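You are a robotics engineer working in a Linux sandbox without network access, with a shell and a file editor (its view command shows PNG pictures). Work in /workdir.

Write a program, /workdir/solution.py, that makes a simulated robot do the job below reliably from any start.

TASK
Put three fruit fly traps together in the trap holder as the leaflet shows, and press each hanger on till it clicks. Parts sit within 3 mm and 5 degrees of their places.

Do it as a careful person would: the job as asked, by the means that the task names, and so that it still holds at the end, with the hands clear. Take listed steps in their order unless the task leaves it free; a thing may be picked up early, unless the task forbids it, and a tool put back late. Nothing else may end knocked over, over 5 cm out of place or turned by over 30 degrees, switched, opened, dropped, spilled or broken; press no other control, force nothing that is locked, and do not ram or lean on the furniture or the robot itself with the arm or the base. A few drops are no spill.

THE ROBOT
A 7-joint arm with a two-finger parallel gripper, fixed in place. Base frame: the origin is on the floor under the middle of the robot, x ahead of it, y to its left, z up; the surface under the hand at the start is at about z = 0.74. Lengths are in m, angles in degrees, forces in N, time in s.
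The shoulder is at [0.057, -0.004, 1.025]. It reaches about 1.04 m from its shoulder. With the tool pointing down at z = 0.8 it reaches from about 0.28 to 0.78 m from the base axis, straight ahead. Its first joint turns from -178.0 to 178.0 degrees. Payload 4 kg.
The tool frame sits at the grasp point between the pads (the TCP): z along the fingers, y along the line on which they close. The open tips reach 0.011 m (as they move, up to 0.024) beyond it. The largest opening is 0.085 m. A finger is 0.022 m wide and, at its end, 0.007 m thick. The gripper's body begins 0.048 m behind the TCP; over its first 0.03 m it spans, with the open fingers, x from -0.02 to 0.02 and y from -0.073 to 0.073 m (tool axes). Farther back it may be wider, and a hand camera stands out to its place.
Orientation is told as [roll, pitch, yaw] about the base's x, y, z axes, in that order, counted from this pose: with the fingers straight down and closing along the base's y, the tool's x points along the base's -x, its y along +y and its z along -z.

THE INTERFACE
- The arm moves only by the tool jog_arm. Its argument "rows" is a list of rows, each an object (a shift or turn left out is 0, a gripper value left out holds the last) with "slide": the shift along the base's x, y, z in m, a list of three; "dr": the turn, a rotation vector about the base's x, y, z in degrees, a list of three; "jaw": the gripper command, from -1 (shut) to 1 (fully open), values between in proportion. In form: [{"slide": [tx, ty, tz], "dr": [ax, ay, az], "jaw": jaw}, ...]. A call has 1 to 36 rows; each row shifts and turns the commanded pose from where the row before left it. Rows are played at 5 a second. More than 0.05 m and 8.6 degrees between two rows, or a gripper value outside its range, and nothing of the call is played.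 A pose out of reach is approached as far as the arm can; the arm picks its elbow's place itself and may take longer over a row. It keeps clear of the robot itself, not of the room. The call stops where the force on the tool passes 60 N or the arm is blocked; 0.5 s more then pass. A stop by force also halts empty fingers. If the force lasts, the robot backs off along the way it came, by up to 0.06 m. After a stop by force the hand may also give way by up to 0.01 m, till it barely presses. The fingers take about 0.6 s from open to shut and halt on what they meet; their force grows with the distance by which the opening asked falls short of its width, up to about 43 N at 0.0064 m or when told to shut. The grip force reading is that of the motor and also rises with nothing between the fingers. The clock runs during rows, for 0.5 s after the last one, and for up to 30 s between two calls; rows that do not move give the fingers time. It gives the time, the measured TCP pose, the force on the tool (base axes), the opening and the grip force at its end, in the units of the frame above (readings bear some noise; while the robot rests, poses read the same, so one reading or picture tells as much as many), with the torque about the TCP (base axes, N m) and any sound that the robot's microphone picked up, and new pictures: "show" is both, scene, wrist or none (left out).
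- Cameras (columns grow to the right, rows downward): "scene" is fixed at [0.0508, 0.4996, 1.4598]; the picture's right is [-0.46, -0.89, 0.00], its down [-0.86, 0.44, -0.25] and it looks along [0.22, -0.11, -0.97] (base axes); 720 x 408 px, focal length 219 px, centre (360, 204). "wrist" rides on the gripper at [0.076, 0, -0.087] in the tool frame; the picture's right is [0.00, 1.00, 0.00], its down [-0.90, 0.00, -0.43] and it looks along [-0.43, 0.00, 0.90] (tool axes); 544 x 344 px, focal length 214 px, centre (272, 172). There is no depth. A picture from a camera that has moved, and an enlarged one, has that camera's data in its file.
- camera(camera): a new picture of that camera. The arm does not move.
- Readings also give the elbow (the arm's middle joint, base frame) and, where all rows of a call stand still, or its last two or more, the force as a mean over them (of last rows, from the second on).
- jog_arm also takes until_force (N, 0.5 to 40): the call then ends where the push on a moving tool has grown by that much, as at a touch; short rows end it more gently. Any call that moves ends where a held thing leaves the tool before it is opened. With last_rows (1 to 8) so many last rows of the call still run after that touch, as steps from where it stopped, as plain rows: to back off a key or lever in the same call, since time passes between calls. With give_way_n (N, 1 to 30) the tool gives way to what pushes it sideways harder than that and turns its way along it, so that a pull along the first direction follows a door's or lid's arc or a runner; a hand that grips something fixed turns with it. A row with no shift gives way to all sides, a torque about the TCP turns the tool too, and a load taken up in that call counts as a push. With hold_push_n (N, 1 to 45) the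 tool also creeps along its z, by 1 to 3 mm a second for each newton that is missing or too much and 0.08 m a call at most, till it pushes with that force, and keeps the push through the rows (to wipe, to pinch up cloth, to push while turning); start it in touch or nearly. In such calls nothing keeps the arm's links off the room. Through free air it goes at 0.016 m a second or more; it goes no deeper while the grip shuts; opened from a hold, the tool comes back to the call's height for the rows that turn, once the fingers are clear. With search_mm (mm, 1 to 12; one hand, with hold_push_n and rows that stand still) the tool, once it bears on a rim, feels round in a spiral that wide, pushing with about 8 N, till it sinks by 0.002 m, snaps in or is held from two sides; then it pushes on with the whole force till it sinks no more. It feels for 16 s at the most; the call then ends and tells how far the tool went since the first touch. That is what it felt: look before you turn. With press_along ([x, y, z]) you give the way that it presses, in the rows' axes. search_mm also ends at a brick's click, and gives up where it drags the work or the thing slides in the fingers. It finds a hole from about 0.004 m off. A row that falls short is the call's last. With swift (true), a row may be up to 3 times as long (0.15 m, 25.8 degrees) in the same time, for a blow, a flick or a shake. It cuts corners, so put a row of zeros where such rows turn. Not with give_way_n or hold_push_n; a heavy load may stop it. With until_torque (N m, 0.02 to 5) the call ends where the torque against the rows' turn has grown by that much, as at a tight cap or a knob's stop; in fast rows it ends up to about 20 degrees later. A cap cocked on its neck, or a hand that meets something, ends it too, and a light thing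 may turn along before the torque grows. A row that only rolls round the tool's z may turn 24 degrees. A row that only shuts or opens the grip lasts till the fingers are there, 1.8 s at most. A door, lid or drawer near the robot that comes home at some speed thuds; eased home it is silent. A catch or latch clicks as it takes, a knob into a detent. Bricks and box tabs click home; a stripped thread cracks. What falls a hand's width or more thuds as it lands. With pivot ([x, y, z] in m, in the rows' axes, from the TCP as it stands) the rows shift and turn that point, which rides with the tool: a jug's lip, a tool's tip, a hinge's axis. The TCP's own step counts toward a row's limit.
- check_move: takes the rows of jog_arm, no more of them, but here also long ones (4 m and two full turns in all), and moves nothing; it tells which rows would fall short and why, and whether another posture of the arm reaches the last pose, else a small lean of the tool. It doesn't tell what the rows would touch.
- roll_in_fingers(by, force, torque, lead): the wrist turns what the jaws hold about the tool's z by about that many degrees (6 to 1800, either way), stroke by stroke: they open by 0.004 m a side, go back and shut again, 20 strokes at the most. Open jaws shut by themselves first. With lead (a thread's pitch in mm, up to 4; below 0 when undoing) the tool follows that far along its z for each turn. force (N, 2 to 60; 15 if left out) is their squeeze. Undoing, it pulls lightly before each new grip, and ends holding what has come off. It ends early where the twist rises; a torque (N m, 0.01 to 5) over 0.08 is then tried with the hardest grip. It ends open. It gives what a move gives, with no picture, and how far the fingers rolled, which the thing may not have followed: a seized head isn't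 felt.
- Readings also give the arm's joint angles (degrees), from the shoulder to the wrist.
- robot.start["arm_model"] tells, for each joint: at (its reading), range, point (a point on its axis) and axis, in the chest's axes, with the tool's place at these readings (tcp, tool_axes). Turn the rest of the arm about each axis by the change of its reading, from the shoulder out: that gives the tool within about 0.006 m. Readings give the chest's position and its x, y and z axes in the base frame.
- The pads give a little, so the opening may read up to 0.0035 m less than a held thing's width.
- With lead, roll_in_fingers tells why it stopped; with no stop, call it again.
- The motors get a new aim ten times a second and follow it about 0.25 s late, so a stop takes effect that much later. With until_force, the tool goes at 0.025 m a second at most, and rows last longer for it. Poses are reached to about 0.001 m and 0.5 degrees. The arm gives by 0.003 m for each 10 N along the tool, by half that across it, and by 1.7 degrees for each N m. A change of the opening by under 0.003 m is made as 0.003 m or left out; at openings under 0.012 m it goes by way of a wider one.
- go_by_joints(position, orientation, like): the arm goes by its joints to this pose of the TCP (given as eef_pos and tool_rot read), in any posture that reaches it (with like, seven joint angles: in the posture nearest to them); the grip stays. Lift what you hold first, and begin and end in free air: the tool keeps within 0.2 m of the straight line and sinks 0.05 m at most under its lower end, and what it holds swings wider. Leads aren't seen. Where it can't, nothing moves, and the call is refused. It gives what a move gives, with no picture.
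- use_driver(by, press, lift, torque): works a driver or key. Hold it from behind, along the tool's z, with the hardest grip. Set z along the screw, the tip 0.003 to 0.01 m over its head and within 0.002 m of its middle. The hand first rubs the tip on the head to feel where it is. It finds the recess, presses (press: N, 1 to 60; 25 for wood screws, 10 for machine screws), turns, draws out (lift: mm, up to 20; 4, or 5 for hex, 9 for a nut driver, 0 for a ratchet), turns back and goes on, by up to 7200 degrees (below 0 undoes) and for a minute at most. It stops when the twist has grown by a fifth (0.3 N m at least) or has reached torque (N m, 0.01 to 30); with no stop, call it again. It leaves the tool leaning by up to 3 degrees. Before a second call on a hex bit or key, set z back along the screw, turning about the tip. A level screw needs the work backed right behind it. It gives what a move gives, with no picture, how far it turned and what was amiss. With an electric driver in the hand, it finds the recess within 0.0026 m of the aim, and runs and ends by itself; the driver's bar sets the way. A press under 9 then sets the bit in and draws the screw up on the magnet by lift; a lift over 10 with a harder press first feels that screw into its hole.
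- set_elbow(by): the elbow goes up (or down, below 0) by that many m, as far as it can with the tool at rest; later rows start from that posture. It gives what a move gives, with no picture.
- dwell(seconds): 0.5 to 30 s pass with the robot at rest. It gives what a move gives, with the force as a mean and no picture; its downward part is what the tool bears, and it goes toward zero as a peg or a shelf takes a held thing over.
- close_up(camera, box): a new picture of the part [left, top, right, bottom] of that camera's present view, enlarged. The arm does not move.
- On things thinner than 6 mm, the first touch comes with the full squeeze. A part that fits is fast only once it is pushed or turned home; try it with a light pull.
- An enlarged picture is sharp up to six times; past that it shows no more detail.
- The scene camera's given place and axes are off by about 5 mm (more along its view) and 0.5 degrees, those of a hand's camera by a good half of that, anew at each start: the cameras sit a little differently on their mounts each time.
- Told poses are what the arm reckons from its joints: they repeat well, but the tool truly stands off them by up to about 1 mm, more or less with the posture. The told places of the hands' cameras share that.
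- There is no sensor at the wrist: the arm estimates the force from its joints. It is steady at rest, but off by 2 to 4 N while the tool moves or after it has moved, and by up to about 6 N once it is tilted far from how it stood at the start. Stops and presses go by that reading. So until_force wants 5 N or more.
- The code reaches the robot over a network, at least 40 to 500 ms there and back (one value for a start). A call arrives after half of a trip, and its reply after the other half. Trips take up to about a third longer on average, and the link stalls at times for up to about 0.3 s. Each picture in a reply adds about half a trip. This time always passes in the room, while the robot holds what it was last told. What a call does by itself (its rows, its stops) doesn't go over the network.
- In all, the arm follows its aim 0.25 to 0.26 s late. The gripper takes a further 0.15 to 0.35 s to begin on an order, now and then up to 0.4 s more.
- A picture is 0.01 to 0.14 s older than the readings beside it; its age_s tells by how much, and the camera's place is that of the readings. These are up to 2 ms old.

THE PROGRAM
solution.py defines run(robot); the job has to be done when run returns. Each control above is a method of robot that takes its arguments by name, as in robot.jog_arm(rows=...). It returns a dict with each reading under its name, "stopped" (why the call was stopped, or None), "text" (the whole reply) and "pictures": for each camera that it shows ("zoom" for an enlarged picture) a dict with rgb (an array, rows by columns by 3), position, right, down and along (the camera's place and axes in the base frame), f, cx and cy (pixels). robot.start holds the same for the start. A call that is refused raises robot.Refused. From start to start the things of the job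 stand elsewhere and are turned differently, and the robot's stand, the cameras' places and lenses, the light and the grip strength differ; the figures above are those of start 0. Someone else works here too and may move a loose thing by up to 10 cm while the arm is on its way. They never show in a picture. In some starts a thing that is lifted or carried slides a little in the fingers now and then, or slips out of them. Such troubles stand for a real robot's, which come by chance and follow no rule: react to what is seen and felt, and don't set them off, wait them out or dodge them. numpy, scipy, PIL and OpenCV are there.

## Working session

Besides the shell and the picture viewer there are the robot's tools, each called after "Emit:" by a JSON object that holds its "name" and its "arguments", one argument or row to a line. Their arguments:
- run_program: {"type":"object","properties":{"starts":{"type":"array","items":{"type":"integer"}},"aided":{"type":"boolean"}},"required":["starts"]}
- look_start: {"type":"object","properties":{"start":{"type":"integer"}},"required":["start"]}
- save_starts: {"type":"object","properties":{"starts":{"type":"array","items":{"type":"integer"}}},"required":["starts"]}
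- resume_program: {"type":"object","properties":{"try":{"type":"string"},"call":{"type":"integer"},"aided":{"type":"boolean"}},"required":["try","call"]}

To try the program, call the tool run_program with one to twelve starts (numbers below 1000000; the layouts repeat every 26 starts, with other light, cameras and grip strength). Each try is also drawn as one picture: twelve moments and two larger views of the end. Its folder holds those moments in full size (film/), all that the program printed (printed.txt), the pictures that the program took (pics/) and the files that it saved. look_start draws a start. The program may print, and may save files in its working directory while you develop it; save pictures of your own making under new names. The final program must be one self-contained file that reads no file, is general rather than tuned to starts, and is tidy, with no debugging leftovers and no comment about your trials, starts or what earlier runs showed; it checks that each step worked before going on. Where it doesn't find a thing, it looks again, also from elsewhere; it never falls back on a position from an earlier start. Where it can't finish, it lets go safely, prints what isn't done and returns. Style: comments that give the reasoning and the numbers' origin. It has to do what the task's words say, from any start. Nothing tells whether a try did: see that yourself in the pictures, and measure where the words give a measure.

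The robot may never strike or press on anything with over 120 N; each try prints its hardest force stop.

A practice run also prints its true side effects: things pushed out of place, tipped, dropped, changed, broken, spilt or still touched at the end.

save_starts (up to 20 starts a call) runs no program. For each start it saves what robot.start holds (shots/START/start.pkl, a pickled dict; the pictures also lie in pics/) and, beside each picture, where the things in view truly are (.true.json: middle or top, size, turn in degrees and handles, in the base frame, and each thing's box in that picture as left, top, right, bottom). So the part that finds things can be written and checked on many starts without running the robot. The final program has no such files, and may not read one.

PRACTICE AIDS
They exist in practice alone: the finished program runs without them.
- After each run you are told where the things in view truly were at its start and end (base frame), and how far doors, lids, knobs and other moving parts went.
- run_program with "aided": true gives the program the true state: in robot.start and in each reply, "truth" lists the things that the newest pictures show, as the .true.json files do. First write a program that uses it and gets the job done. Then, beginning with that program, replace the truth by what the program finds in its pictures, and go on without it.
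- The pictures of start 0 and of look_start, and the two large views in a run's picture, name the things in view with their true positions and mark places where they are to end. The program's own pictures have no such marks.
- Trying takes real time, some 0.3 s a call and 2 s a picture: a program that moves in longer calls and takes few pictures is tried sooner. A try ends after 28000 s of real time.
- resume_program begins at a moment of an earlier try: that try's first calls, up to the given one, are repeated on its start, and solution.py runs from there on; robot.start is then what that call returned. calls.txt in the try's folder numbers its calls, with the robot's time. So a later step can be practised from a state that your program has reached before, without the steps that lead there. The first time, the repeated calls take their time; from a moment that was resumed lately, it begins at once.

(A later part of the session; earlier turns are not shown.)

```bash
cd /workdir; cat src/e_arm.py src/f_plan.py
```

```text
# ---------------------------------------------------------------- the arm

class Arm:
    """Moves the hand and keeps track of the commanded pose.

    The arm sticks within about 1 mm of its aim and rows add up on the aim, not
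    on the measured pose.  So the aim is what is tracked here; it is taken anew
    from the readings only after a call that ended early or fell short.
    """
    ROW_STEP, ROW_TURN = 0.045, 8.0     # just under the interface's limits for a row
    MOST_SWING = 160                    # joint 7 ends at 175 from "camera away from the base"

    def __init__(self, robot):
        self.robot = robot
        self.jaw = 1.0
        self.clicks = 0
        self._read(robot.start)
        self.aim = self.pose
        model = robot.start['arm_model']
        points = np.array(model['point'] + [model['tcp']])
        chest = Frame(np.array(robot.start['chest position']), np.array(robot.start['chest axes']).T)
        self.shoulder = chest.out(points[1])
        self.upper, self.fore, self.wrist = (np.linalg.norm(points[b] - points[a])
                                             for a, b in ((1, 3), (3, 5), (5, 7)))

    def _read(self, reply):
        self.reply = reply
        axes = Rotation.from_euler('xyz', reply['tool_rot'], degrees=True).as_matrix() * [-1, 1, -1]
        self.pose = Pose.of(Frame(np.array(reply['eef_pos']), axes))
        self.opening = reply['opening']
        self.push = reply['force'][2]
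        self.clicks += any(sound in str(reply.get('heard')) for sound in ('snap', 'click'))

    # Paths run in cylinder coordinates round the shoulder, so that they neither
    # cut through the robot's column nor wind joint 7 past its end.

    def azimuth(self, point):
        return bearing(point - self.shoulder)

    def radius(self, point):
        return apart(point, self.shoulder)

    def swing(self, pose):
        """The hand's heading counted from straight outward: about joint 7's angle."""
        return wrap(pose.heading - self.azimuth(pose.tcp))

    def polar(self, radius, azimuth, z, swing, lean=0.0, roll=0.0):
        return Pose(at_height(self.shoulder + radius * level(azimuth), z), azimuth + swing, lean, roll)

    def path(self, start, goal, step=ROW_STEP, ease=False):
        """The poses after each row from start to goal."""
        a, b = (np.array([self.radius(p.tcp), self.azimuth(p.tcp), p.tcp[2], self.swing(p), p.lean, p.roll])
                for p in (start, goal))
        change = b - a
        change[1] = wrap(change[1])
        length = np.linalg.norm([change[0], np.radians(change[1]) * max(a[0], b[0]), change[2]])
        angle = np.hypot(abs(change[1] + change[3]) + abs(change[5]), change[4]) + abs(change[5])
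        count = max(1, int(np.ceil(max(length / step, angle / self.ROW_TURN) - 1e-6)))
        steps = np.ones(count)
        if ease and count > 1:
            steps = np.r_[0.4, steps[1:], 0.4, 0.2]
        return [self.polar(*(a + change * t)) for t in np.cumsum(steps) / steps.sum()]

    @staticmethod
    def rows(start, poses):
        """Rows through the poses, and the pose they end at: they are rounded so that no remainders add up."""
        rows, frame = [], start.frame
        for pose in poses:
            slide = np.round(pose.tcp - frame.origin, 4)
            dr = np.round(Rotation.from_matrix(pose.frame.axes @ frame.axes.T).as_rotvec(degrees=True), 1)
            frame = Frame(frame.origin + slide, rotvec(np.radians(dr)) @ frame.axes)
            rows.append({'slide': slide.tolist(), 'dr': dr.tolist()})
        return rows, Pose.of(frame)

    def strain(self, pose):
        """How near a pose is to the arm's limits, elbow up: 0 is easy, over 1 is out of reach."""
        finger = pose.frame.axis
        to_wrist = pose.tcp - self.wrist * finger - self.shoulder
        span = np.linalg.norm(to_wrist)
        longest = self.upper + self.fore
        ahead = to_wrist / span
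        along = (span ** 2 + self.upper ** 2 - self.fore ** 2) / (2 * span)
        elbow = ahead * along + unit(UP - ahead * ahead[2]) * np.sqrt(max(self.upper ** 2 - along ** 2, 0))
        bend = np.degrees(np.arccos(np.clip(unit(to_wrist - elbow) @ finger, -1, 1)))
        # Each limit with the distance from it at which it begins to count: the arm stretched out,
        # the elbow folded, the wrist over the shoulder, joint 6 and joint 7 at their ends.
        return max(0.0, 1 - (longest - 0.004 - span) / 0.04, 1 - (span - 0.24) / 0.05,
                   1 - (np.hypot(*to_wrist[:2]) - 0.15) / 0.01, 1 - (113 - bend) / 12,
                   1 - (self.MOST_SWING - abs(self.swing(pose))) / 40)

    def play(self, poses, **options):
        """Plays rows through these poses; returns why it ended early, or None."""
        for first in range(0, len(poses), 36):
            rows, end = self.rows(self.aim, poses[first:first + 36])
            rows[0]['jaw'] = self.jaw
            try:
                self._read(self.robot.jog_arm(rows=rows, **options))
            except self.robot.Refused as refusal:
                return str(refusal)
            reason = self.reply['stopped']
            if not reason and 'out of reach' in self.reply['text']:
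                reason = 'out of reach'
            self.aim = self.pose if reason else end
            if reason:
                return reason
        return None

    def move(self, *waypoints, step=ROW_STEP):
        """Goes through free air and comes to rest."""
        poses = []
        for start, goal in zip((self.aim,) + waypoints, waypoints):
            poses += self.path(start, goal, step, ease=True)
        reason = self.play(poses + poses[-1:])
        if reason:
            raise Mishap(f'a free move ended early: {reason}')

    def feel(self, goal, force, step=0.004):
        """Goes slowly to the goal; returns why it ended early (a touch), or None."""
        return self.play(self.path(self.aim, goal, step), until_force=force)

    def set_jaws(self, opening):
        """The command is in proportion to the opening; 5 rows cover its delay and travel."""
        self.jaw = float(np.clip(2 * opening / FULL_OPENING - 1, -1, 1))
        self.play([self.aim] * 5)

    def raise_elbow(self):
        """Turning the hand drags the elbow sideways, which uses up the wrist's range."""
        if abs(self.reply['joint angles'][2]) > 25:
            with contextlib.suppress(self.robot.Refused):
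                self._read(self.robot.set_elbow(by=0.3))



# ---------------------------------------------------------------- room to move

PLAY = 14 * MM                  # the jaws open this much wider than a part
ALL_ROUND = tuple(range(0, 360, 15))
BACK = 0.06                     # the hand waits this far behind a grip: its tips are then 3 cm from the part
MARGIN = 0.015                  # room kept on the way, for parts that were placed from afar


@dataclass(eq=False)
class Thing:
    shape: Shape
    frame: Frame

    @property
    def middle(self):
        return self.frame.out(self.shape.middle)

    @property
    def points(self):
        return self.frame.out(self.shape.surface)

    @property
    def upright(self):
        return self.frame.tilt < 10

    @property
    def resting(self):
        """Whether it lies on the bare table, rather than on or against something."""
        return any(abs(tilt - self.frame.tilt) < 4 and abs(TABLE + height - self.frame.origin[2]) < 3 * MM
                   for tilt, height in self.shape.rests)

    @property
    def level(self):
        """Its frame with y level, whatever its turn about its own axis."""
        return Frame(self.frame.origin, turn('z', bearing(self.frame.axis)) @ turn('y', self.frame.tilt))


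@dataclass(frozen=True)
class Hold:
    """How the hand holds a part.

    The part's axis crosses the pads at the angle pitch (0: the fingers point along it
    from its top).  The axis's point at height above the foot lies inset behind the
    tips and offset from the pads' middle line.
    """
    shape: Shape
    pitch: float
    height: float
    inset: float = 0.0
    offset: float = 0.0

    def hand(self, frame, spin):
        """The hand's frame on a part that has this frame, turned about the part's axis by spin."""
        axes = turn('z', spin) @ turn('y', -self.pitch) * [1, -1, -1]
        return frame @ Frame(self.height * UP - axes @ [self.offset, 0, tip_reach(self.shape.width) - self.inset], axes)

    def clears(self, frame, points):
        """Whether the hand, shut or opened, stays 2 mm from points that lie round the part's axis."""
        hand = self.hand(frame, 0)
        return all(hand_room(points, hand, self.shape.width + play) > 1.9 * MM for play in (0, PLAY))

    @property
    def contact(self):
        """The length over which each pad (22 mm wide) lies on the part."""
        along = np.arange(*self.shape.band, 0.5 * MM) - self.height
        across = self.offset + along * math.sin(math.radians(self.pitch))
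        depth = self.inset + along * math.cos(math.radians(self.pitch))
        return 0.5 * MM * np.sum((np.abs(across) < 10.5 * MM) & (depth > 0) & (depth < 30 * MM))

    def cost(self):
        """A long contact is safest, and a hand square to the part needs the least room."""
        return 1 - min(self.contact, 22 * MM) / (22 * MM) + abs(wrap(self.pitch, 90)) / 40


@functools.lru_cache(maxsize=None)
def holds(shape):
    """The firm holds on a part that keep the fingers off its wider portions, best first."""
    low, high = shape.band
    heights = np.arange(max(low, high - 23 * MM) + 0.5 * MM, high - 2 * MM, MM)
    every = [Hold(shape, 0, height) for height in heights]
    for sign, height in itertools.product((1, -1), heights):
        # A hand that leans on an upright part has it near the pads' lower corner.
        every += [Hold(shape, sign * pitch, height, 0, -sign * 6 * MM) for pitch in (10, 20, 30)]
        every += [Hold(shape, sign * pitch, height, 1.5 * MM) for pitch in (40, 50, 130, 140)]
        every += [Hold(shape, sign * pitch, height, inset) for pitch in (70, 90) for inset in (4 * MM, 9 * MM)]
    wider = shape.surface[np.hypot(*shape.surface[:, :2].T) > shape.width / 2 + MM]
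    return sorted((hold for hold in every if hold.contact > 6.7 * MM and hold.clears(ORIGIN, wider)),
                  key=lambda hold: hold.cost)


@dataclass(frozen=True, eq=False)
class Site:
    """A part's frame at which the hand is to take or leave it.

    spins: the turns of the hand about the part's axis that will do;
    trap:  the parts round the same axis, whose place is so well known that the hand may come close.
    """
    frame: Frame
    spins: tuple = ALL_ROUND
    trap: tuple = ()


@dataclass(frozen=True)
class Plan:
    cost: float
    hold: Hold
    source: Site
    take: Pose
    target: Site
    leave: Pose


def hand_room(cloud, hand, opening):
    """The least distance of the hand from the points, up to 3 cm; behind the palm 5 mm count for nothing."""
    local = hand.into(cloud)
    local = local[(np.abs(local - [0.02, 0, -0.16]) < [0.11, 0.11, 0.23]).all(axis=1), None]
    if not len(local):
        return 0.03
    boxes = hand_boxes(opening)
    gaps = np.linalg.norm(np.maximum(np.maximum(boxes[:, 0] - local, local - boxes[:, 1]), 0), axis=2).min(axis=0)
    gaps[BOXES_IN_VIEW:] -= 5 * MM
    return min(0.03, gaps.min())


def hand_height(hand, opening):
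    """How far the hand stays above the table; behind the palm 8 mm count for nothing."""
    lowest = (hand_boxes(opening) * hand.axes[2]).min(axis=1).sum(axis=1) + hand.origin[2] - TABLE
    lowest[BOXES_IN_VIEW:] -= 8 * MM
    return lowest.min()


class Scene:
    """What stands where, and how the hand can get at it."""

    def __init__(self, arm, holder, leaflet, outline):
        self.arm, self.holder, self.leaflet, self.outline = arm, holder, leaflet, outline
        self.loose = []
        self.traps = [[] for _ in range(3)]         # the parts put in so far, ring by ring
        self.shunned = []                           # poses at which the hand met something or fell short
        u, v = np.meshgrid(np.linspace(-BOARD[0], BOARD[0], 45), np.linspace(-BOARD[1], BOARD[1], 13))
        fixed = [holder.out(np.c_[u.flat, v.flat, 0 * u.ravel() + BOARD[2]])]
        fixed += [ring.out(RING.surface) for ring in ring_frames(holder)]
        if leaflet is not None:
            # The sheet is placed to about 1 cm, so it is taken as that much nearer and larger.
            u, z = np.meshgrid(np.linspace(-1, 1, 31) * (LEAFLET_HALF_WIDTH + 0.01),
                               np.linspace(0, LEAFLET_HEIGHT + 0.01, 20))
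            fixed.append(leaflet.out(np.c_[u.flat, z.ravel() * np.tan(np.radians(LEAFLET_LEAN)) - 0.01, z.flat]))
        self.fixed = np.concatenate(fixed)

    def things(self):
        return self.loose + sum(self.traps, [])

    def missing(self):
        """The kinds of which fewer than three are accounted for."""
        return [shape for shape in ORDER if sum(thing.shape is shape for thing in self.things()) < 3]

    def due(self, ring):
        """The kind of part that a trap needs next; None once it has all."""
        return (ORDER + (None,))[len(self.traps[ring])]

    def seat(self, shape, ring):
        """The frame that a part is to have in a trap; a hanger's eye then lies along the holder."""
        trap = self.traps[ring]
        foot = trap[0].frame.origin if trap else ring_frames(self.holder)[ring].origin
        return Frame(at_height(foot, TABLE + BOARD[2] + SEAT[shape]), self.holder.axes)

    def side(self, point):
        """1 for a point behind the holder, -1 for one in front of it or beyond its ends."""
        along, back, _ = self.holder.into(point)
        return 1 if back > BOARD[1] and abs(along) < BOARD[0] + 0.08 else -1

    def blocks(self, thing, ring):
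        """Whether a loose part reaches over a trap's place."""
        offsets = ring_frames(self.holder)[ring].into(thing.points)
        return np.hypot(offsets[:, 0], offsets[:, 1]).min() < BOWL.radius

    def cloud(self, without=(), built=()):
        """Points on everything; built: shapes that are taken as already in all three traps."""
        things = [thing for thing in self.things() if thing not in without]
        things += [Thing(shape, self.seat(shape, ring)) for shape in built for ring in range(3)]
        return np.concatenate([self.fixed] + [thing.points for thing in things])

    def on_table(self, points):
        """Where a loose part's middle can be."""
        allowed = inside(self.outline, points) > 0.015
        if self.leaflet is not None:
            local = self.leaflet.into(points)
            allowed &= (np.abs(local[..., 0]) > LEAFLET_HALF_WIDTH + 0.02) | (local[..., 1] < -0.003)
        return allowed

    def vacant(self, points, shape):
        """Where the middle of a further part of this shape can be."""
        local = np.abs(self.holder.into(points))
        allowed = self.on_table(points) & ((local[..., 0] > BOARD[0]) | (local[..., 1] > BOARD[1]))
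        for thing in self.loose:
            gaps = np.linalg.norm((points - thing.middle)[..., :2], axis=-1)
            allowed &= gaps > 0.8 * (thing.shape.radius + shape.radius)
        return allowed

    def possible(self, thing):
        """Whether a part can be there: over the table, and with nothing else in the core of its body."""
        core = 0.7 * min(thing.shape.radius, thing.shape.middle[2])
        others = np.concatenate([other.points for other in self.loose] + [self.fixed])
        return (self.on_table(thing.middle) and thing.points[:, 2].min() > TABLE - 4 * MM
                and np.linalg.norm(others - thing.middle, axis=1).min() > core
                and all(np.linalg.norm(other.middle - thing.middle) > 2 * core
                        for other in self.things() if other.shape is thing.shape))

    def free_spots(self, thing, count=6):
        """Places on the table within easy reach, with room round them also once the traps stand."""
        grid = plan_grid(self.holder, TABLE, 0.02)
        room = cKDTree(self.cloud([thing], ORDER)[:, :2]).query(grid[..., :2])[0]
        radius = np.linalg.norm((grid - self.arm.shoulder)[..., :2], axis=2)
        merit = np.minimum(room, 0.11) - 0.04 * np.linalg.norm(grid - thing.middle, axis=2) + 0.05
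        merit *= (self.on_table(grid) & (inside(self.outline, grid) > 0.04 + thing.shape.radius)
                  & (radius > 0.36) & (radius < 0.64) & (room > thing.shape.radius + 0.025))
        return peaks(merit, grid, 0.07, 0, count)

    def approaches(self, hold, site):
        """(cost, spin) for each spin that the arm can reach, cheapest first."""
        options = []
        for spin in site.spins:
            hand = hold.hand(site.frame, spin)
            slant = 180 - hand.tilt
            if slant < 75:
                pose = Pose.of(hand)
                strain = max(self.arm.strain(p) for p in (pose, pose.shifted(BACK * UP), pose.backed(BACK)))
                swing = self.arm.swing(pose)
                effort = abs(swing - self.arm.swing(self.arm.aim)) / 1200 + (swing / 350) ** 2 + abs(pose.roll) / 60
                effort += max(0.0, slant - 52) / 12     # a hand that lies flat sweeps over much of the table
                effort += 2 * sum(apart(pose.tcp, other.tcp) < 0.02 and abs(wrap(pose.heading - other.heading)) < 25
                                  for other in self.shunned)
                if strain < 0.9:
                    options.append((1.5 * strain ** 2 + effort, spin))
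        return sorted(options)

    def access(self, hold, site, options, cloud, limit):
        """(cost, pose) of the best of the options with room for the hand; no pose if none costs under limit."""
        best = limit, None
        if site.trap and not hold.clears(site.frame, np.concatenate([thing.points for thing in site.trap])):
            return best
        for cost, spin in options:
            if cost >= best[0]:
                break
            hand = hold.hand(site.frame, spin)
            if hand_height(hand, hold.shape.width) > 1.9 * MM:
                room = min(hand_room(cloud, hand.shifted(by), hold.shape.width + PLAY)
                           for by in (0 * UP, 0.03 * UP, -0.03 * hand.axis))
                cost += 1.5 * max(0.0, 1 - room / 0.018) ** 2
                if room > 2.5 * MM and cost < best[0]:
                    best = cost, Pose.of(hand)
        return best

    def ease(self, thing, cloud):
        """The cost of the best way to pick a part up at all."""
        site, limit, known = Site(thing.level), np.inf, {}
        for hold in holds(thing.shape):
            if hold.cost < limit:
                if hold.pitch not in known:
                    known[hold.pitch] = self.approaches(hold, site)
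                limit = hold.cost + self.access(hold, site, known[hold.pitch], cloud, limit - hold.cost)[0]
        return limit

    def plan(self, shape, source, targets, cloud):
        """The cheapest way to bring a part from a source to one of the targets, or None."""
        best, limit, known = None, np.inf, {}
        near = {site: cloud[np.linalg.norm(cloud - site.frame.origin, axis=1) < 0.42] for site in [source] + targets}
        for hold in holds(shape):
            if hold.cost >= limit:
                break
            if hold.pitch not in known:     # the reach hardly depends on the rest of the hold
                known[hold.pitch] = {site: self.approaches(hold, site) for site in [source] + targets}
            options = known[hold.pitch]
            least = min((options[site][0][0] for site in targets if options[site]), default=np.inf)
            if least == np.inf:
                continue
            first, take = self.access(hold, source, options[source], near[source], limit - hold.cost - least)
            for site in targets if take else ():
                second, leave = self.access(hold, site, options[site], near[site], limit - hold.cost - first)
                if leave:
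                    limit = hold.cost + first + second
                    best = Plan(limit, hold, source, take, site, leave)
        return best

    def route(self, goal, opening, held=None):
        """Waypoints to the goal: to a height, across and to the goal's height, as low as leaves room.

        held is a Thing in the hand's axes.  It is kept over the table and carried low, where a fall
        does least harm.  The arm may also draw in: far out it can't rise much, and so it gets round things.
        """
        arm, cloud = self.arm, self.cloud()

        def room(pose):
            hand = pose.frame
            gaps = [hand_room(cloud, hand, opening), hand_height(hand, opening)]
            if held:
                part = Thing(held.shape, hand @ held.frame)
                gaps += [held.shape.distance(part.frame.into(cloud)).min(), part.points[:, 2].min() - TABLE]
            return min(gaps)

        def from_edge(pose):
            return min(0.05, inside(self.outline, pose.tcp)) if held else 0.05

        def raised(pose, z, limit):
            return arm.polar(min(arm.radius(pose.tcp), limit), arm.azimuth(pose.tcp), z, arm.swing(pose),
                             pose.lean, pose.roll)

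        start = arm.aim
        margins = min(MARGIN, room(start) - 2 * MM), MARGIN, min(MARGIN, room(goal) - 2 * MM)
        most = max(1.0, arm.strain(start), arm.strain(goal)) + 0.01
        edge = min(from_edge(start), from_edge(goal)) - 0.01
        lowest = (min if held else max)(start.tcp[2], goal.tcp[2])
        for z in np.arange(lowest, max(1.16, start.tcp[2] + 0.01), 0.02):
            for limit in (1.0, 0.76, 0.7, 0.62, 0.54, 0.47, 0.4):
                way = [raised(start, z, limit), raised(goal, z, limit), goal]
                legs = [arm.path(a, b, 0.02) for a, b in zip([start] + way, way)]
                if all(arm.strain(pose) < most and from_edge(pose) > edge for leg in legs for pose in leg) and \
                        all(room(pose) > margin for leg, margin in zip(legs, margins) for pose in leg):
                    return way
        return None
```

```bash
cd /workdir; cat src/g_eyes.py
```

```text
# ---------------------------------------------------------------- looking round

class Eyes:
    """Takes the wrist camera round and keeps the scene up to date."""
    HIGH, LOW = 1.06, 0.98      # TCP heights for wide and for close looks; the traps reach 0.905
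    # Quality of a fit.  Bare places get under 0.25, so FOUND will do where a part is expected.
    FOUND = 0.36
    # A part that leans on something gets up to about these if it is taken as resting on the table.
    SURE = {BOWL: 0.52, CAGE: 0.7, PLUG: 0.7, DOME: 0.44, HANGER: 0.6}
    # From afar the edges are less sharp, and shadows can pass for a dome or a hanger.
    SURE_AFAR = {BOWL: 0.5, CAGE: 0.5, PLUG: 0.5, DOME: 0.45, HANGER: 0.64}
    # The share of a part's edges that shows it to be in its seat.
    SEATED = {BOWL: 0.52, CAGE: 0.65, PLUG: 0.65, DOME: 0.47, HANGER: 0.65}

    def __init__(self, robot, arm):
        self.robot, self.arm = robot, arm
        self.focal = robot.start['pictures']['wrist']['f']
        self.mount = np.zeros(6)
        self.scene = self.tint = None
        self.last_seen = {}     # for each kind of part, where one was last lost from the hand or from sight

    def look(self, point=None, half=None):
        """A wrist picture: the whole view, or enlarged to half a height of half round a point."""
        if point is None:
            picture = self.robot.camera(camera='wrist')['pictures']['wrist']
        else:
            local = (self.arm.pose.frame @ CAMERA).into(point)
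            extent = np.clip(self.focal * half / local[2] / WRIST_SIZE[1], 1 / 12, 1 / 2) * WRIST_SIZE
            middle = np.clip(WRIST_SIZE / 2 + self.focal * local[:2] / local[2], extent, WRIST_SIZE - extent)
            box = np.round(np.r_[middle - extent, middle + extent]).astype(int).tolist()
            picture = self.robot.close_up(camera='wrist', box=box)['pictures']['zoom']
        return View(picture, self.arm.opening, self.mount)

    def close_look(self, shape, place):
        return self.look(place, 0.035 + shape.height / 2.4)

    def travel(self, goal, held=None):
        """Goes to a pose by a free way; before the scene is known, all poses are above the parts."""
        way = self.scene.route(goal, self.arm.opening, held) if self.scene else [goal]
        if way is None:
            raise Mishap('no free way was found')
        self.arm.move(*way, step=0.03 if held else Arm.ROW_STEP)
        self.arm.raise_elbow()

    def look_from(self, pose, point=None, half=None):
        self.travel(pose)
        return self.look(point, half)

    def inspect(self, shape, place, swing=None):
        """A close look at a place, with the camera 5 cm from straight above it."""
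        arm = self.arm
        swing = math.copysign(80, arm.swing(arm.aim)) if swing is None else swing
        for radius in (0.64, 0.58, 0.52, 0.46):
            pose = arm.polar(np.clip(arm.radius(place), 0.34, radius), arm.azimuth(place), self.LOW, swing)
            pose = pose.shifted(-0.03 * level(pose.heading))
            if hand_room(self.scene.fixed, pose.frame, arm.opening) > 0.025:
                break
        self.travel(pose)
        return self.close_look(shape, place)

    def circle(self, shape, place):
        """Close looks at a place from above it and from 12 cm to its sides and its front."""
        arm = self.arm
        radius, views = np.clip(arm.radius(place), 0.4, 0.6), []
        for nearer, aside, swing in ((0, -0.05, -90), (0.15, 0, 0), (0.05, 0, 0), (0, 0.05, 90)):
            pose = arm.polar(max(radius - nearer, 0.33), arm.azimuth(place) + math.degrees(aside / radius), self.LOW, swing)
            if nearer > 0.1:
                pose = replace(pose, lean=25)       # or the place would lie beyond the picture's top
            views.append(self.look_from(pose, at_height(place, TABLE + 0.045), 0.055 + shape.height / 2.4))
        return views

    def sweep(self, azimuths, radius=0.52):
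        """Wide views from high above, begun at the nearer end."""
        arm = self.arm
        if abs(azimuths[-1] - arm.azimuth(arm.aim.tcp)) < abs(azimuths[0] - arm.azimuth(arm.aim.tcp)):
            azimuths = azimuths[::-1]
        swing = math.copysign(90, arm.swing(arm.aim))
        return [self.look_from(arm.polar(radius, azimuth, self.HIGH, swing)) for azimuth in azimuths]

    def sweep_table(self, holder, shift=0, radius=0.52):
        """Six views 22 degrees apart cover the table, 0.6 m to either side of the holder."""
        return self.sweep(self.arm.azimuth(holder.origin) + shift + np.arange(-55, 56, 22), radius)

    def holder_guesses(self):
        """Where the start's pictures show the holder, and then a sweep round the robot."""
        pictures = self.robot.start['pictures']
        yield find_holder(View(pictures['scene']))
        yield find_holder(View(pictures['wrist'], self.arm.opening))
        for azimuth in (0, 35, 70, -35, -70):
            yield find_holder(self.sweep([azimuth])[0])

    def explore(self):
        """Finds the holder, the camera's mount, the table, the leaflet and the parts."""
        arm = self.arm
        for guess in self.holder_guesses():
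            if guess is None:
                continue
            wide, close = self.sweep_table(guess), []
            side = math.copysign(1, arm.swing(arm.aim))
            for along, swing, z in ((-0.1, 120, 0.93), (0.1, 40, 0.98), (-0.1, -40, 0.98), (0.1, -120, 0.93)):
                over = guess.out([along, 0, 0])
                pose = arm.polar(min(arm.radius(over), 0.62), arm.azimuth(over), z, side * swing)
                close.append(self.look_from(pose, guess.out([0.62 * along, 0, 0.02]), 0.09))
            mount, holder, found = calibrate(close, guess)
            if found > 0.6:
                break
        else:
            raise Failure('the holder was not found')
        self.mount = mount
        for view in wide:
            view.remount(mount)
        self.tint = table_tint(wide, holder)
        self.scene = Scene(arm, holder, find_leaflet(wide, self.tint, holder), find_table(wide, self.tint, holder))
        self.take_stock(wide, untouched=True)
        if self.scene.missing():
            self.survey()

    def survey(self):
        """Looks the table over anew; while a part is missing, also from other places."""
        for shift, radius in ((0, 0.52), (11, 0.42), (-8, 0.62)):
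            views = self.sweep_table(self.scene.holder, shift, radius)
            self.take_stock(views)
            for shape in self.scene.missing():
                self.hunt(shape, views)
            if not self.scene.missing():
                break

    def colours(self, views, shape):
        """For each view, what looks like this kind of part and is none of those that are known."""
        colours = [evidence(view, shape, self.tint) for view in views]
        for (view, colour), thing in itertools.product(zip(views, colours), self.scene.things()):
            if thing.shape is shape:
                colour[cv2.dilate(view.silhouette(shape, thing.frame).astype(np.uint8), np.ones((3, 3))) > 0] = 0
        return colours

    def take_stock(self, views, untouched=False):
        """Lists the parts that rest on the table, tall ones first.

        A part that may have fallen can lie anyhow, so each one in a new place gets a close look.
        """
        scene = self.scene
        before, scene.loose = scene.loose, []
        doubtful = []
        for shape in (BOWL, DOME, CAGE, PLUG, HANGER):
            unsure = []
            colours = [evidence(view, shape, self.tint) for view in views]
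            for place in likely_places(views, colours, shape, scene.holder, lambda at: scene.vacant(at, shape)):
                if shape not in scene.missing():
                    break
                view = max(views, key=lambda v: v.shows(place + 0.02 * np.r_[np.eye(3), -np.eye(3)]).mean()
                           + 0.3 * abs(unit(place - v.camera.origin)[2]))
                known = [old for old in before if old.shape is shape and apart(old.middle, place) < 0.015]
                # Parts are laid out upright, and hangers on their side.
                tilt = known[0].frame.tilt if known else 90 if shape is HANGER else 0
                thing, quality = self.identify(view, shape, place, tilt)
                unmoved = known and known[0].resting and apart(known[0].middle, thing.middle) < 4 * MM
                if (unmoved and quality > self.FOUND) or (untouched and quality > self.SURE_AFAR[shape]):
                    self.enlist(thing)
                else:
                    unsure.append((quality, place))
            doubtful += [(shape, place) for _, place in sorted(unsure, key=lambda pair: -pair[0])[:5]]
        for shape, place in doubtful:
            if shape in scene.missing() and scene.vacant(place, shape):
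                thing, quality = self.identify(self.inspect(shape, place), shape, place, 0, any_way=True)
                if quality > self.SURE[shape]:
                    self.enlist(thing)

    def hunt(self, shape, views):
        """Looks for a part that has fallen into its seat, or lies on or against something."""
        scene = self.scene
        for ring in range(3):
            if scene.due(ring) is shape and shape in scene.missing():
                self.admit(self.inspect(shape, scene.seat(shape, ring).out(shape.middle)), shape, ring)
        places = likely_places(views, self.colours(views, shape), shape, scene.holder, scene.on_table)[:3]
        if shape in self.last_seen:
            places.insert(0 if shape.clear else 1, self.last_seen[shape])
        for place in places:
            if shape in scene.missing():
                close = self.circle(shape, place)
                fits = [fit for fit in locate(close, self.colours(close, shape), shape, place)
                        if fit[1] > self.FOUND and scene.possible(Thing(shape, fit[0]))]
                if fits:
                    scene.loose.append(Thing(shape, best_of(fits)[0]))

    def enlist(self, thing):
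        if self.scene.possible(thing):
            self.scene.loose.append(thing)

    def identify(self, view, shape, place, tilt, any_way=False):
        """Fits a part that rests near a place at about this tilt, or in any way; returns it and the quality."""
        colour = evidence(view, shape, self.tint)
        rests = sorted(shape.rests, key=lambda rest: abs(rest[0] - tilt))[:None if any_way else 1]
        frame, quality = best_of([recognise(view, colour, shape, place, rest) for rest in rests])
        return Thing(shape, frame), quality

    def confirm(self, thing):
        """Measures a loose part anew from where the hand is; false if it is no longer there."""
        shape = thing.shape
        view = self.close_look(shape, thing.middle)
        if thing.resting:
            seen, quality = self.identify(view, shape, thing.middle, thing.frame.tilt, any_way=True)
        else:
            fit = refine([view], shape, thing.frame, np.eye(3), (1.5, 1.5, 0.5, 1, 1, 1))
            frame, quality = judge([view], [evidence(view, shape, self.tint)], shape, *fit)
            seen = Thing(shape, frame)
        as_expected = apart(seen.middle, thing.middle) < 4 * MM and abs(seen.frame.tilt - thing.frame.tilt) < 5
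        thing.frame = seen.frame
        return quality > (self.FOUND - 0.06 if as_expected else self.SURE[shape])

    def admit(self, view, shape, ring):
        """Counts a part to a trap if the view shows it in its seat there."""
        seat = self.scene.seat(shape, ring)
        # A bowl has 4 mm of play in its ring; the other parts are on the stem, but may have stuck higher up.
        frames = [seat.turned(turn('z', spin), seat.origin) for spin in spins(shape, 15)]
        frame = search([view], shape, frames, lattice(FLAT, (4 if shape is BOWL else 1) * MM, MM), MM)[0]
        freedom = (2, 2, 0.5) if shape is BOWL else (1, 1, 1.5)
        frame, found = refine([view], shape, frame, np.eye(3), freedom + (0, 0, 8 if shape is HANGER else 0))
        _, quality = judge([view], [evidence(view, shape, self.tint)], shape, frame, found)
        seated = found > self.SEATED[shape] and quality > self.FOUND and np.abs(frame.origin - seat.origin).max() < 4.5 * MM
        if seated:
            self.scene.traps[ring].append(Thing(shape, Frame(at_height(frame.origin, seat.origin[2]), frame.axes)))
        return seated
```

```bash
cd /workdir; cat src/h_job.py
```

```text
# ---------------------------------------------------------------- the job

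class Job:
    TOUCH = 7.0                 # N; the force reading wanders by up to 4 N while the arm moves
    SQUEEZE = 7 * MM            # asking this much under a part's width gives the full grip
    PRESS = 35.0                # N; push fits take up to 30 N
    # The task allows 3 mm and 5 degrees, and the camera measures to about 1 mm and 1.5 degrees.
    OFF_CENTRE, OFF_LINE = 2 * MM, 3.0

    def __init__(self, robot):
        self.arm = Arm(robot)
        self.eyes = Eyes(robot, self.arm)
        self.held = None        # a Thing whose frame is in the hand's axes
        self.plan = None        # the plan by which it was taken
        self.upset = False      # a mishap has happened since the last look round
        self.clicked = set()    # the rings whose hangers have clicked

    @property
    def scene(self):
        return self.eyes.scene

    def do(self):
        self.persist(self.eyes.explore)
        for shape in ORDER if self.scene else ():
            self.persist(self.make_room, shape)
            for ring in range(3):
                self.persist(self.add, shape, ring)
                self.persist(self.secure, ring)
        with contextlib.suppress(Mishap):
            self.free_hand()
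            self.eyes.travel(self.arm.polar(0.45, self.arm.azimuth(self.arm.aim.tcp), Eyes.HIGH, 0))
        self.report()

    def persist(self, step, *arguments):
        """Does a step; after a mishap it frees the hand, looks round and tries anew."""
        for _ in range(8):
            try:
                if self.upset and self.scene:
                    self.free_hand()
                    self.eyes.survey()
                self.upset = False
                return step(*arguments)
            except Mishap as mishap:
                print(f'Looking again, since {mishap}.')
                self.upset = True
            except Failure as failure:
                print(f'Leaving a step undone, since {failure}.')
                return

    def report(self):
        faults = []
        for ring in range(3):
            lacking = ORDER[len(self.scene.traps[ring]) if self.scene else 0:]
            fault = 'it lacks its ' + ', '.join(shape.name for shape in lacking) if lacking else self.fault(ring)
            if fault:
                faults.append(f'Trap {ring + 1} is not done: {fault}.')
        print('\n'.join(faults) or 'All three traps are together, and each hanger has clicked.')

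    def fault(self, ring):
        """What is wrong with a trap that has all its parts, or None."""
        holder, hanger = self.scene.holder, self.scene.traps[ring][-1].frame
        if ring not in self.clicked:
            return 'its hanger has not clicked'
        if apart(hanger.origin, ring_frames(holder)[ring].origin) > self.OFF_CENTRE:
            return 'it stands off the middle of its ring'
        if abs(wrap(bearing(hanger.axes[:, 0]) - bearing(holder.axes[:, 0]), 180)) > self.OFF_LINE:
            return "its hanger's eye does not lie along the holder"
        return None

    # -------- choosing

    def plan_seat(self, thing, ring):
        """A plan that takes a part straight into a trap, or None."""
        scene, shape = self.scene, thing.shape
        if not thing.upright:
            return None
        if shape is HANGER:     # held with its eye edge on to the camera, which shows the eye's angle best
            taking = leaving = (0, 180)
        else:                   # the camera faces the stem, or looks along the holder, as the part comes up to it
            taking = ALL_ROUND
            leaving = tuple(spin for spin in ALL_ROUND if shape is BOWL or scene.side(thing.middle) * level(spin)[1] < 0.01)
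        trap = tuple(scene.traps[ring])
        target = Site(scene.seat(shape, ring).shifted(SLIDE.get(shape, 0) * UP), leaving, trap)
        return scene.plan(shape, Site(thing.frame, taking), [target], scene.cloud((thing,) + trap))

    def plan_stand(self, thing, spots, cloud):
        return self.scene.plan(thing.shape, Site(thing.level), [Site(Frame(spot, np.eye(3))) for spot in spots], cloud)

    def plan_table(self, thing):
        """A plan that puts a part on a free spot: upright, or else lying so that it can be stood up from there."""
        scene, shape = self.scene, thing.shape
        spots, cloud = scene.free_spots(thing), scene.cloud([thing])
        plan = self.plan_stand(thing, spots, cloud)
        if plan or thing.upright:
            return plan
        later = scene.cloud([thing], ORDER)
        for spot in spots:
            lying = [resting_frame(shape, spot, shape.rests[1], heading) for heading in range(0, 360, 45)]
            chances = [(self.plan_stand(Thing(shape, frame), [spot], later), frame) for frame in lying]
            chances = sorted((chance for chance in chances if chance[0]), key=lambda chance: chance[0].cost)
            plan = scene.plan(shape, Site(thing.level), [Site(frame) for _, frame in chances[:3]], cloud)
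            if plan:
                return plan
        return None

    @staticmethod
    def handiest(things, planner):
        """The part for which the planner has the best plan, or None."""
        plans = [(planner(thing), thing) for thing in things]
        plans = [(round(plan.target.frame.tilt), plan.cost, k) for k, (plan, _) in enumerate(plans) if plan]
        return things[min(plans)[2]] if plans else None

    def make_room(self, next_shape):
        """Moves the parts of later steps that the hand could no longer get at once the traps have grown."""
        scene = self.scene
        for stage in range(ORDER.index(next_shape) + 2, len(ORDER) + 1):
            built = ORDER[:stage]
            for thing in [thing for thing in scene.loose if thing.shape is built[-1]]:
                gone = [other for other in scene.loose if other.shape in built]
                if scene.ease(thing, scene.cloud(gone, built)) > 1.6 and self.plan_table(thing):
                    self.shift(thing)

    def add(self, shape, ring):
        """Puts the handiest part of a kind into a trap, after standing it up or clearing the way if need be."""
        scene, to_seat = self.scene, functools.partial(self.plan_seat, ring=ring)
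        for _ in range(8):
            if scene.due(ring) is not shape:
                return
            things = [thing for thing in scene.loose if thing.shape is shape]
            if not things:
                raise Failure(f'no further {shape.name} was found')
            things = [thing for thing in things if scene.blocks(thing, ring)] or things
            if thing := self.handiest(things, to_seat):
                self.take(thing, to_seat)
                return self.fit(ring)
            neighbours = [other for other in scene.loose
                          if other not in things and any(apart(other.middle, t.middle) < 0.13 for t in things)]
            thing = self.handiest(things, self.plan_table) or self.handiest(neighbours, self.plan_table)
            if not thing:
                raise Failure(f'the hand cannot get at a {shape.name}')
            self.shift(thing)
        raise Failure(f'no {shape.name} would stand ready')

    # -------- handling

    def shift(self, thing):
        self.take(thing, self.plan_table)
        self.set_down(self.plan.leave, self.plan.target.frame)

    @contextlib.contextmanager
    def attempt(self, pose):
        """If a move to or from this pose goes wrong, later plans prefer other ways."""
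        try:
            yield
        except Mishap:
            self.scene.shunned.append(pose)
            raise

    def take(self, thing, planner):
        """Picks a part up by the planner's plan, after a look from just behind the grip."""
        arm, shape = self.arm, thing.shape
        arm.set_jaws(shape.width + PLAY)
        for looks in range(4):
            plan = planner(thing)
            if plan is None:
                raise Mishap(f'the hand cannot get at the {shape.name} as it lies')
            ready = plan.take.backed(BACK)
            if looks and np.linalg.norm(ready.tcp - arm.aim.tcp) < 0.012 and abs(wrap(ready.heading - arm.aim.heading)) < 20:
                break
            with self.attempt(plan.take):
                self.eyes.travel(ready)
            if not self.eyes.confirm(thing):
                self.scene.loose.remove(thing)
                self.eyes.last_seen[shape] = thing.middle
                raise Mishap(f'the {shape.name} is no longer where it was')
        self.scene.loose.remove(thing)
        self.grip(thing, plan)
        arm.move(plan.take.shifted(0.025 * UP), step=0.01)

    def grip(self, thing, plan):
        """Closes the jaws on a part, from just behind the grip."""
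        arm, shape, ready = self.arm, thing.shape, plan.take.backed(BACK)
        self.eyes.last_seen[shape] = thing.middle
        with self.attempt(plan.take):
            arm.move(ready)
            if arm.feel(plan.take, self.TOUCH):
                arm.move(ready)
                raise Mishap(f'the hand met something on its way to the {shape.name}')
            arm.set_jaws(shape.width - self.SQUEEZE)
            if not -5 * MM < arm.opening - shape.width < 2 * MM:    # the pads give by up to 3.5 mm
                arm.set_jaws(shape.width + PLAY)
                arm.move(ready)
                raise Mishap(f'the jaws did not close on the {shape.name} as they should')
        in_hand = arm.pose.frame.inverse() @ thing.frame
        # The closing jaws have centred the part between them.
        off_centre = in_hand.out(plan.hold.height * UP)[1]
        self.held, self.plan = Thing(shape, in_hand.shifted([0, -off_centre, 0])), plan

    def holding(self):
        """Empty jaws close to the opening asked, 7 mm under the part's width."""
        return self.held is not None and self.arm.opening > self.held.shape.width - 5 * MM

    def check_grip(self):
        if not self.holding():
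            raise Mishap(f'the {self.held.shape.name} slipped from the fingers')

    def gauge(self):
        """Measures how the held part sits in the hand."""
        self.check_grip()
        shape = self.held.shape
        view = self.eyes.close_look(shape, self.arm.pose.frame.out(self.held.middle))
        hand = view.tool
        expected = hand @ self.held.frame
        # Between flat pads it can slide along them and turn about the line on which they close.
        slid = [expected.turned(rotvec(math.radians(angle) * hand.axes[:, 1]), hand.origin) for angle in range(-30, 31, 5)]
        slid = search([view], shape, slid, lattice(hand.axes.T[::2], 0.015, 1.5 * MM), 1.5 * MM)[0]
        freedom = 2, 0.5, 2, 0.7, 2, 6 if shape is HANGER else 0
        stayed, moved = (refine([view], shape, frame, hand.axes, freedom) for frame in (expected, slid))
        frame, found = moved if moved[1] > stayed[1] + 0.08 else stayed
        if found < 0.3:
            raise Mishap(f'the {shape.name} does not sit in the hand as it should')
        self.held.frame = hand.inverse() @ frame

    def placing(self, target, align=False):
        """The hand's pose that brings the held part to a frame, with the least turning.

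        align: a hanger's eye is also turned into the frame's xz plane.
        """
        part = self.arm.pose.frame @ self.held.frame
        axes = Rotation.align_vectors(target.axis, part.axis)[0].as_matrix() @ part.axes
        if align:
            axes = turn('z', wrap(bearing(target.axes[:, 0]) - bearing(axes[:, 0]), 180)) @ axes
        return Pose.of(Frame(target.origin, axes) @ self.held.frame.inverse())

    def let_go(self, away):
        shape, self.held = self.held.shape, None
        self.arm.set_jaws(shape.width + PLAY)
        self.arm.move(away, step=0.02)

    def set_down(self, pose, target):
        """Puts the held part on the table at a frame, where the hand will have about this pose."""
        arm, shape = self.arm, self.held.shape
        self.eyes.travel(pose.shifted(0.04 * UP), self.held)
        self.gauge()
        down = self.placing(target)
        down = down.shifted(max(0.0, MM - hand_height(down.frame, shape.width)) * UP)
        arm.move(down.shifted(0.015 * UP))
        if arm.feel(down, self.TOUCH, 0.003) and arm.pose.tcp[2] > down.tcp[2] + 4 * MM:
            self.scene.shunned.append(pose)
            raise Mishap(f'the {shape.name} did not get down to the table')
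        self.scene.loose.append(Thing(shape, down.frame @ self.held.frame))
        self.let_go(arm.aim.backed(BACK))

    def free_hand(self):
        """Puts a part that is still held back where it came from, or else down where the hand is."""
        arm = self.arm
        if self.holding():
            with contextlib.suppress(Mishap):
                self.set_down(self.plan.take, self.plan.source.frame)
        if self.held:
            part = Thing(self.held.shape, arm.pose.frame @ self.held.frame)
            self.eyes.last_seen[part.shape] = part.middle
            if self.holding():
                gap = min(part.points[:, 2].min() - TABLE, hand_height(arm.pose.frame, arm.opening) - MM)
                arm.feel(arm.aim.shifted(-gap * UP), self.TOUCH)
                self.let_go(arm.aim.shifted(0.04 * UP))
            self.held = None

    # -------- building

    def hovers(self, ready):
        """Poses from which to measure the held part, before it goes to the pose ready over its seat.

        Beside the holder a part that slips falls clear of the open trap.  Close to the
        stem the two are measured better against each other, which serves for further tries.
        """
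        shape, scene = self.held.shape, self.scene
        if shape is BOWL:
            return [ready] * 3
        outward = scene.side(self.plan.source.frame.origin) * scene.holder.axes[:, 1]
        beside = ready.shifted((BOARD[1] + shape.radius + MARGIN + 2 * MM) * outward)
        close = ready.shifted(-(shape.radius + 8 * MM) * level(ready.heading))
        return [beside] * int(self.arm.strain(beside) < 0.9) + [close] * 3

    def fit(self, ring):
        """Lowers the held part into its ring, or threads it onto the stem."""
        arm, shape, seat = self.arm, self.held.shape, self.plan.target.frame
        entry = (TABLE + RING.height if shape is BOWL else TABLE + BOARD[2] + BOWL.height) - seat.origin[2]
        clear = (entry + MARGIN + 2 * MM) * UP
        hovers = self.hovers(self.plan.leave.shifted(clear))
        for hover in hovers:
            self.eyes.travel(hover, self.held)
            self.gauge()
            if shape is not BOWL:
                bowl = self.scene.traps[ring][0].frame
                view = self.eyes.look(bowl.out((BOWL.height - 0.01) * UP), 0.03)
                stem, found = refine([view], STEM, bowl, np.eye(3), (1.5, 1.5, 0.3, 0, 0, 0))
                if found < 0.45 and hover is not hovers[-1]:
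                    continue
                seat = Frame(at_height(stem.origin, seat.origin[2]), seat.axes)
            down = self.placing(seat, align=shape is HANGER)
            arm.move(down.shifted(clear), down.shifted((entry + 4 * MM) * UP))
            self.check_grip()
            if self.lower(down.shifted(3 * MM * UP) if shape is HANGER else down):
                break
            self.check_grip()
            arm.move(down.shifted(clear))
        else:
            raise Mishap(f'the {shape.name} would not go down to its seat')
        if shape is HANGER:
            self.press(ring)
        self.leave_trap(ring)

    def lower(self, down):
        """Feels the way down to a pose, the first 12 mm at half speed; false if something held it up."""
        arm = self.arm
        entered = down.shifted(max(0.0, arm.aim.tcp[2] - down.tcp[2] - 0.012) * UP)
        stopped = arm.feel(entered, self.TOUCH, 0.002) or arm.feel(down, self.TOUCH)
        return not stopped or arm.pose.tcp[2] < down.tcp[2] + 3 * MM

    def press(self, ring):
        """Pushes the held hanger down till it clicks.  The arm is springy: a step adds about 3 N."""
        arm, clicks = self.arm, self.arm.clicks
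        for _ in range(20):
            if arm.clicks > clicks or arm.push > self.PRESS or not self.holding():
                break
            if arm.play([arm.aim.shifted(-2 * MM * UP)] * 2):
                break
        arm.play(arm.path(arm.aim, arm.pose, 0.005) + [arm.pose] * 2)     # takes the push off before the jaws open
        if arm.clicks > clicks:
            self.clicked.add(ring)

    def leave_trap(self, ring):
        """Lets go, rises till the tips are 2 cm above a finished trap, and checks the part's seat."""
        arm, shape = self.arm, self.held.shape
        self.eyes.last_seen[shape] = middle = self.scene.seat(shape, ring).out(shape.middle)
        top = TABLE + BOARD[2] + SEAT[HANGER] + HANGER.height
        self.let_go(arm.aim.shifted((top + 0.02 + tip_reach(shape.width) - arm.aim.tcp[2]) * UP))
        if not self.eyes.admit(self.eyes.close_look(shape, middle), shape, ring):
            raise Mishap(f'the {shape.name} does not sit as it should')

    def secure(self, ring):
        """If a trap has all its parts and a fault, grips its hanger where it sits and mends that."""
        arm, scene, trap = self.arm, self.scene, self.scene.traps[ring]
        for _ in range(3):
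            if scene.due(ring) or not self.fault(ring):
                return
            site = Site(trap[-1].frame, (0, 180), tuple(trap[:-1]))
            plan = scene.plan(HANGER, site, [site], scene.cloud(trap))
            if plan is None:
                raise Failure('the hand cannot get at a hanger on its trap')
            arm.set_jaws(HANGER.width + PLAY)
            self.eyes.travel(plan.take.backed(BACK))
            self.grip(trap.pop(), plan)
            self.gauge()
            foot = arm.pose.frame.out(self.held.frame.origin)
            if ring in self.clicked:    # the whole trap hangs on it, and is lifted 1 mm to be moved
                down = self.placing(Frame(at_height(ring_frames(scene.holder)[ring].origin, foot[2]), scene.holder.axes), True)
                arm.move(arm.aim.shifted(MM * UP), down.shifted(MM * UP), down)
            else:
                arm.move(self.placing(Frame(foot, scene.holder.axes), True))
                self.press(ring)
            self.leave_trap(ring)


def run(robot):
    Job(robot).do()
```

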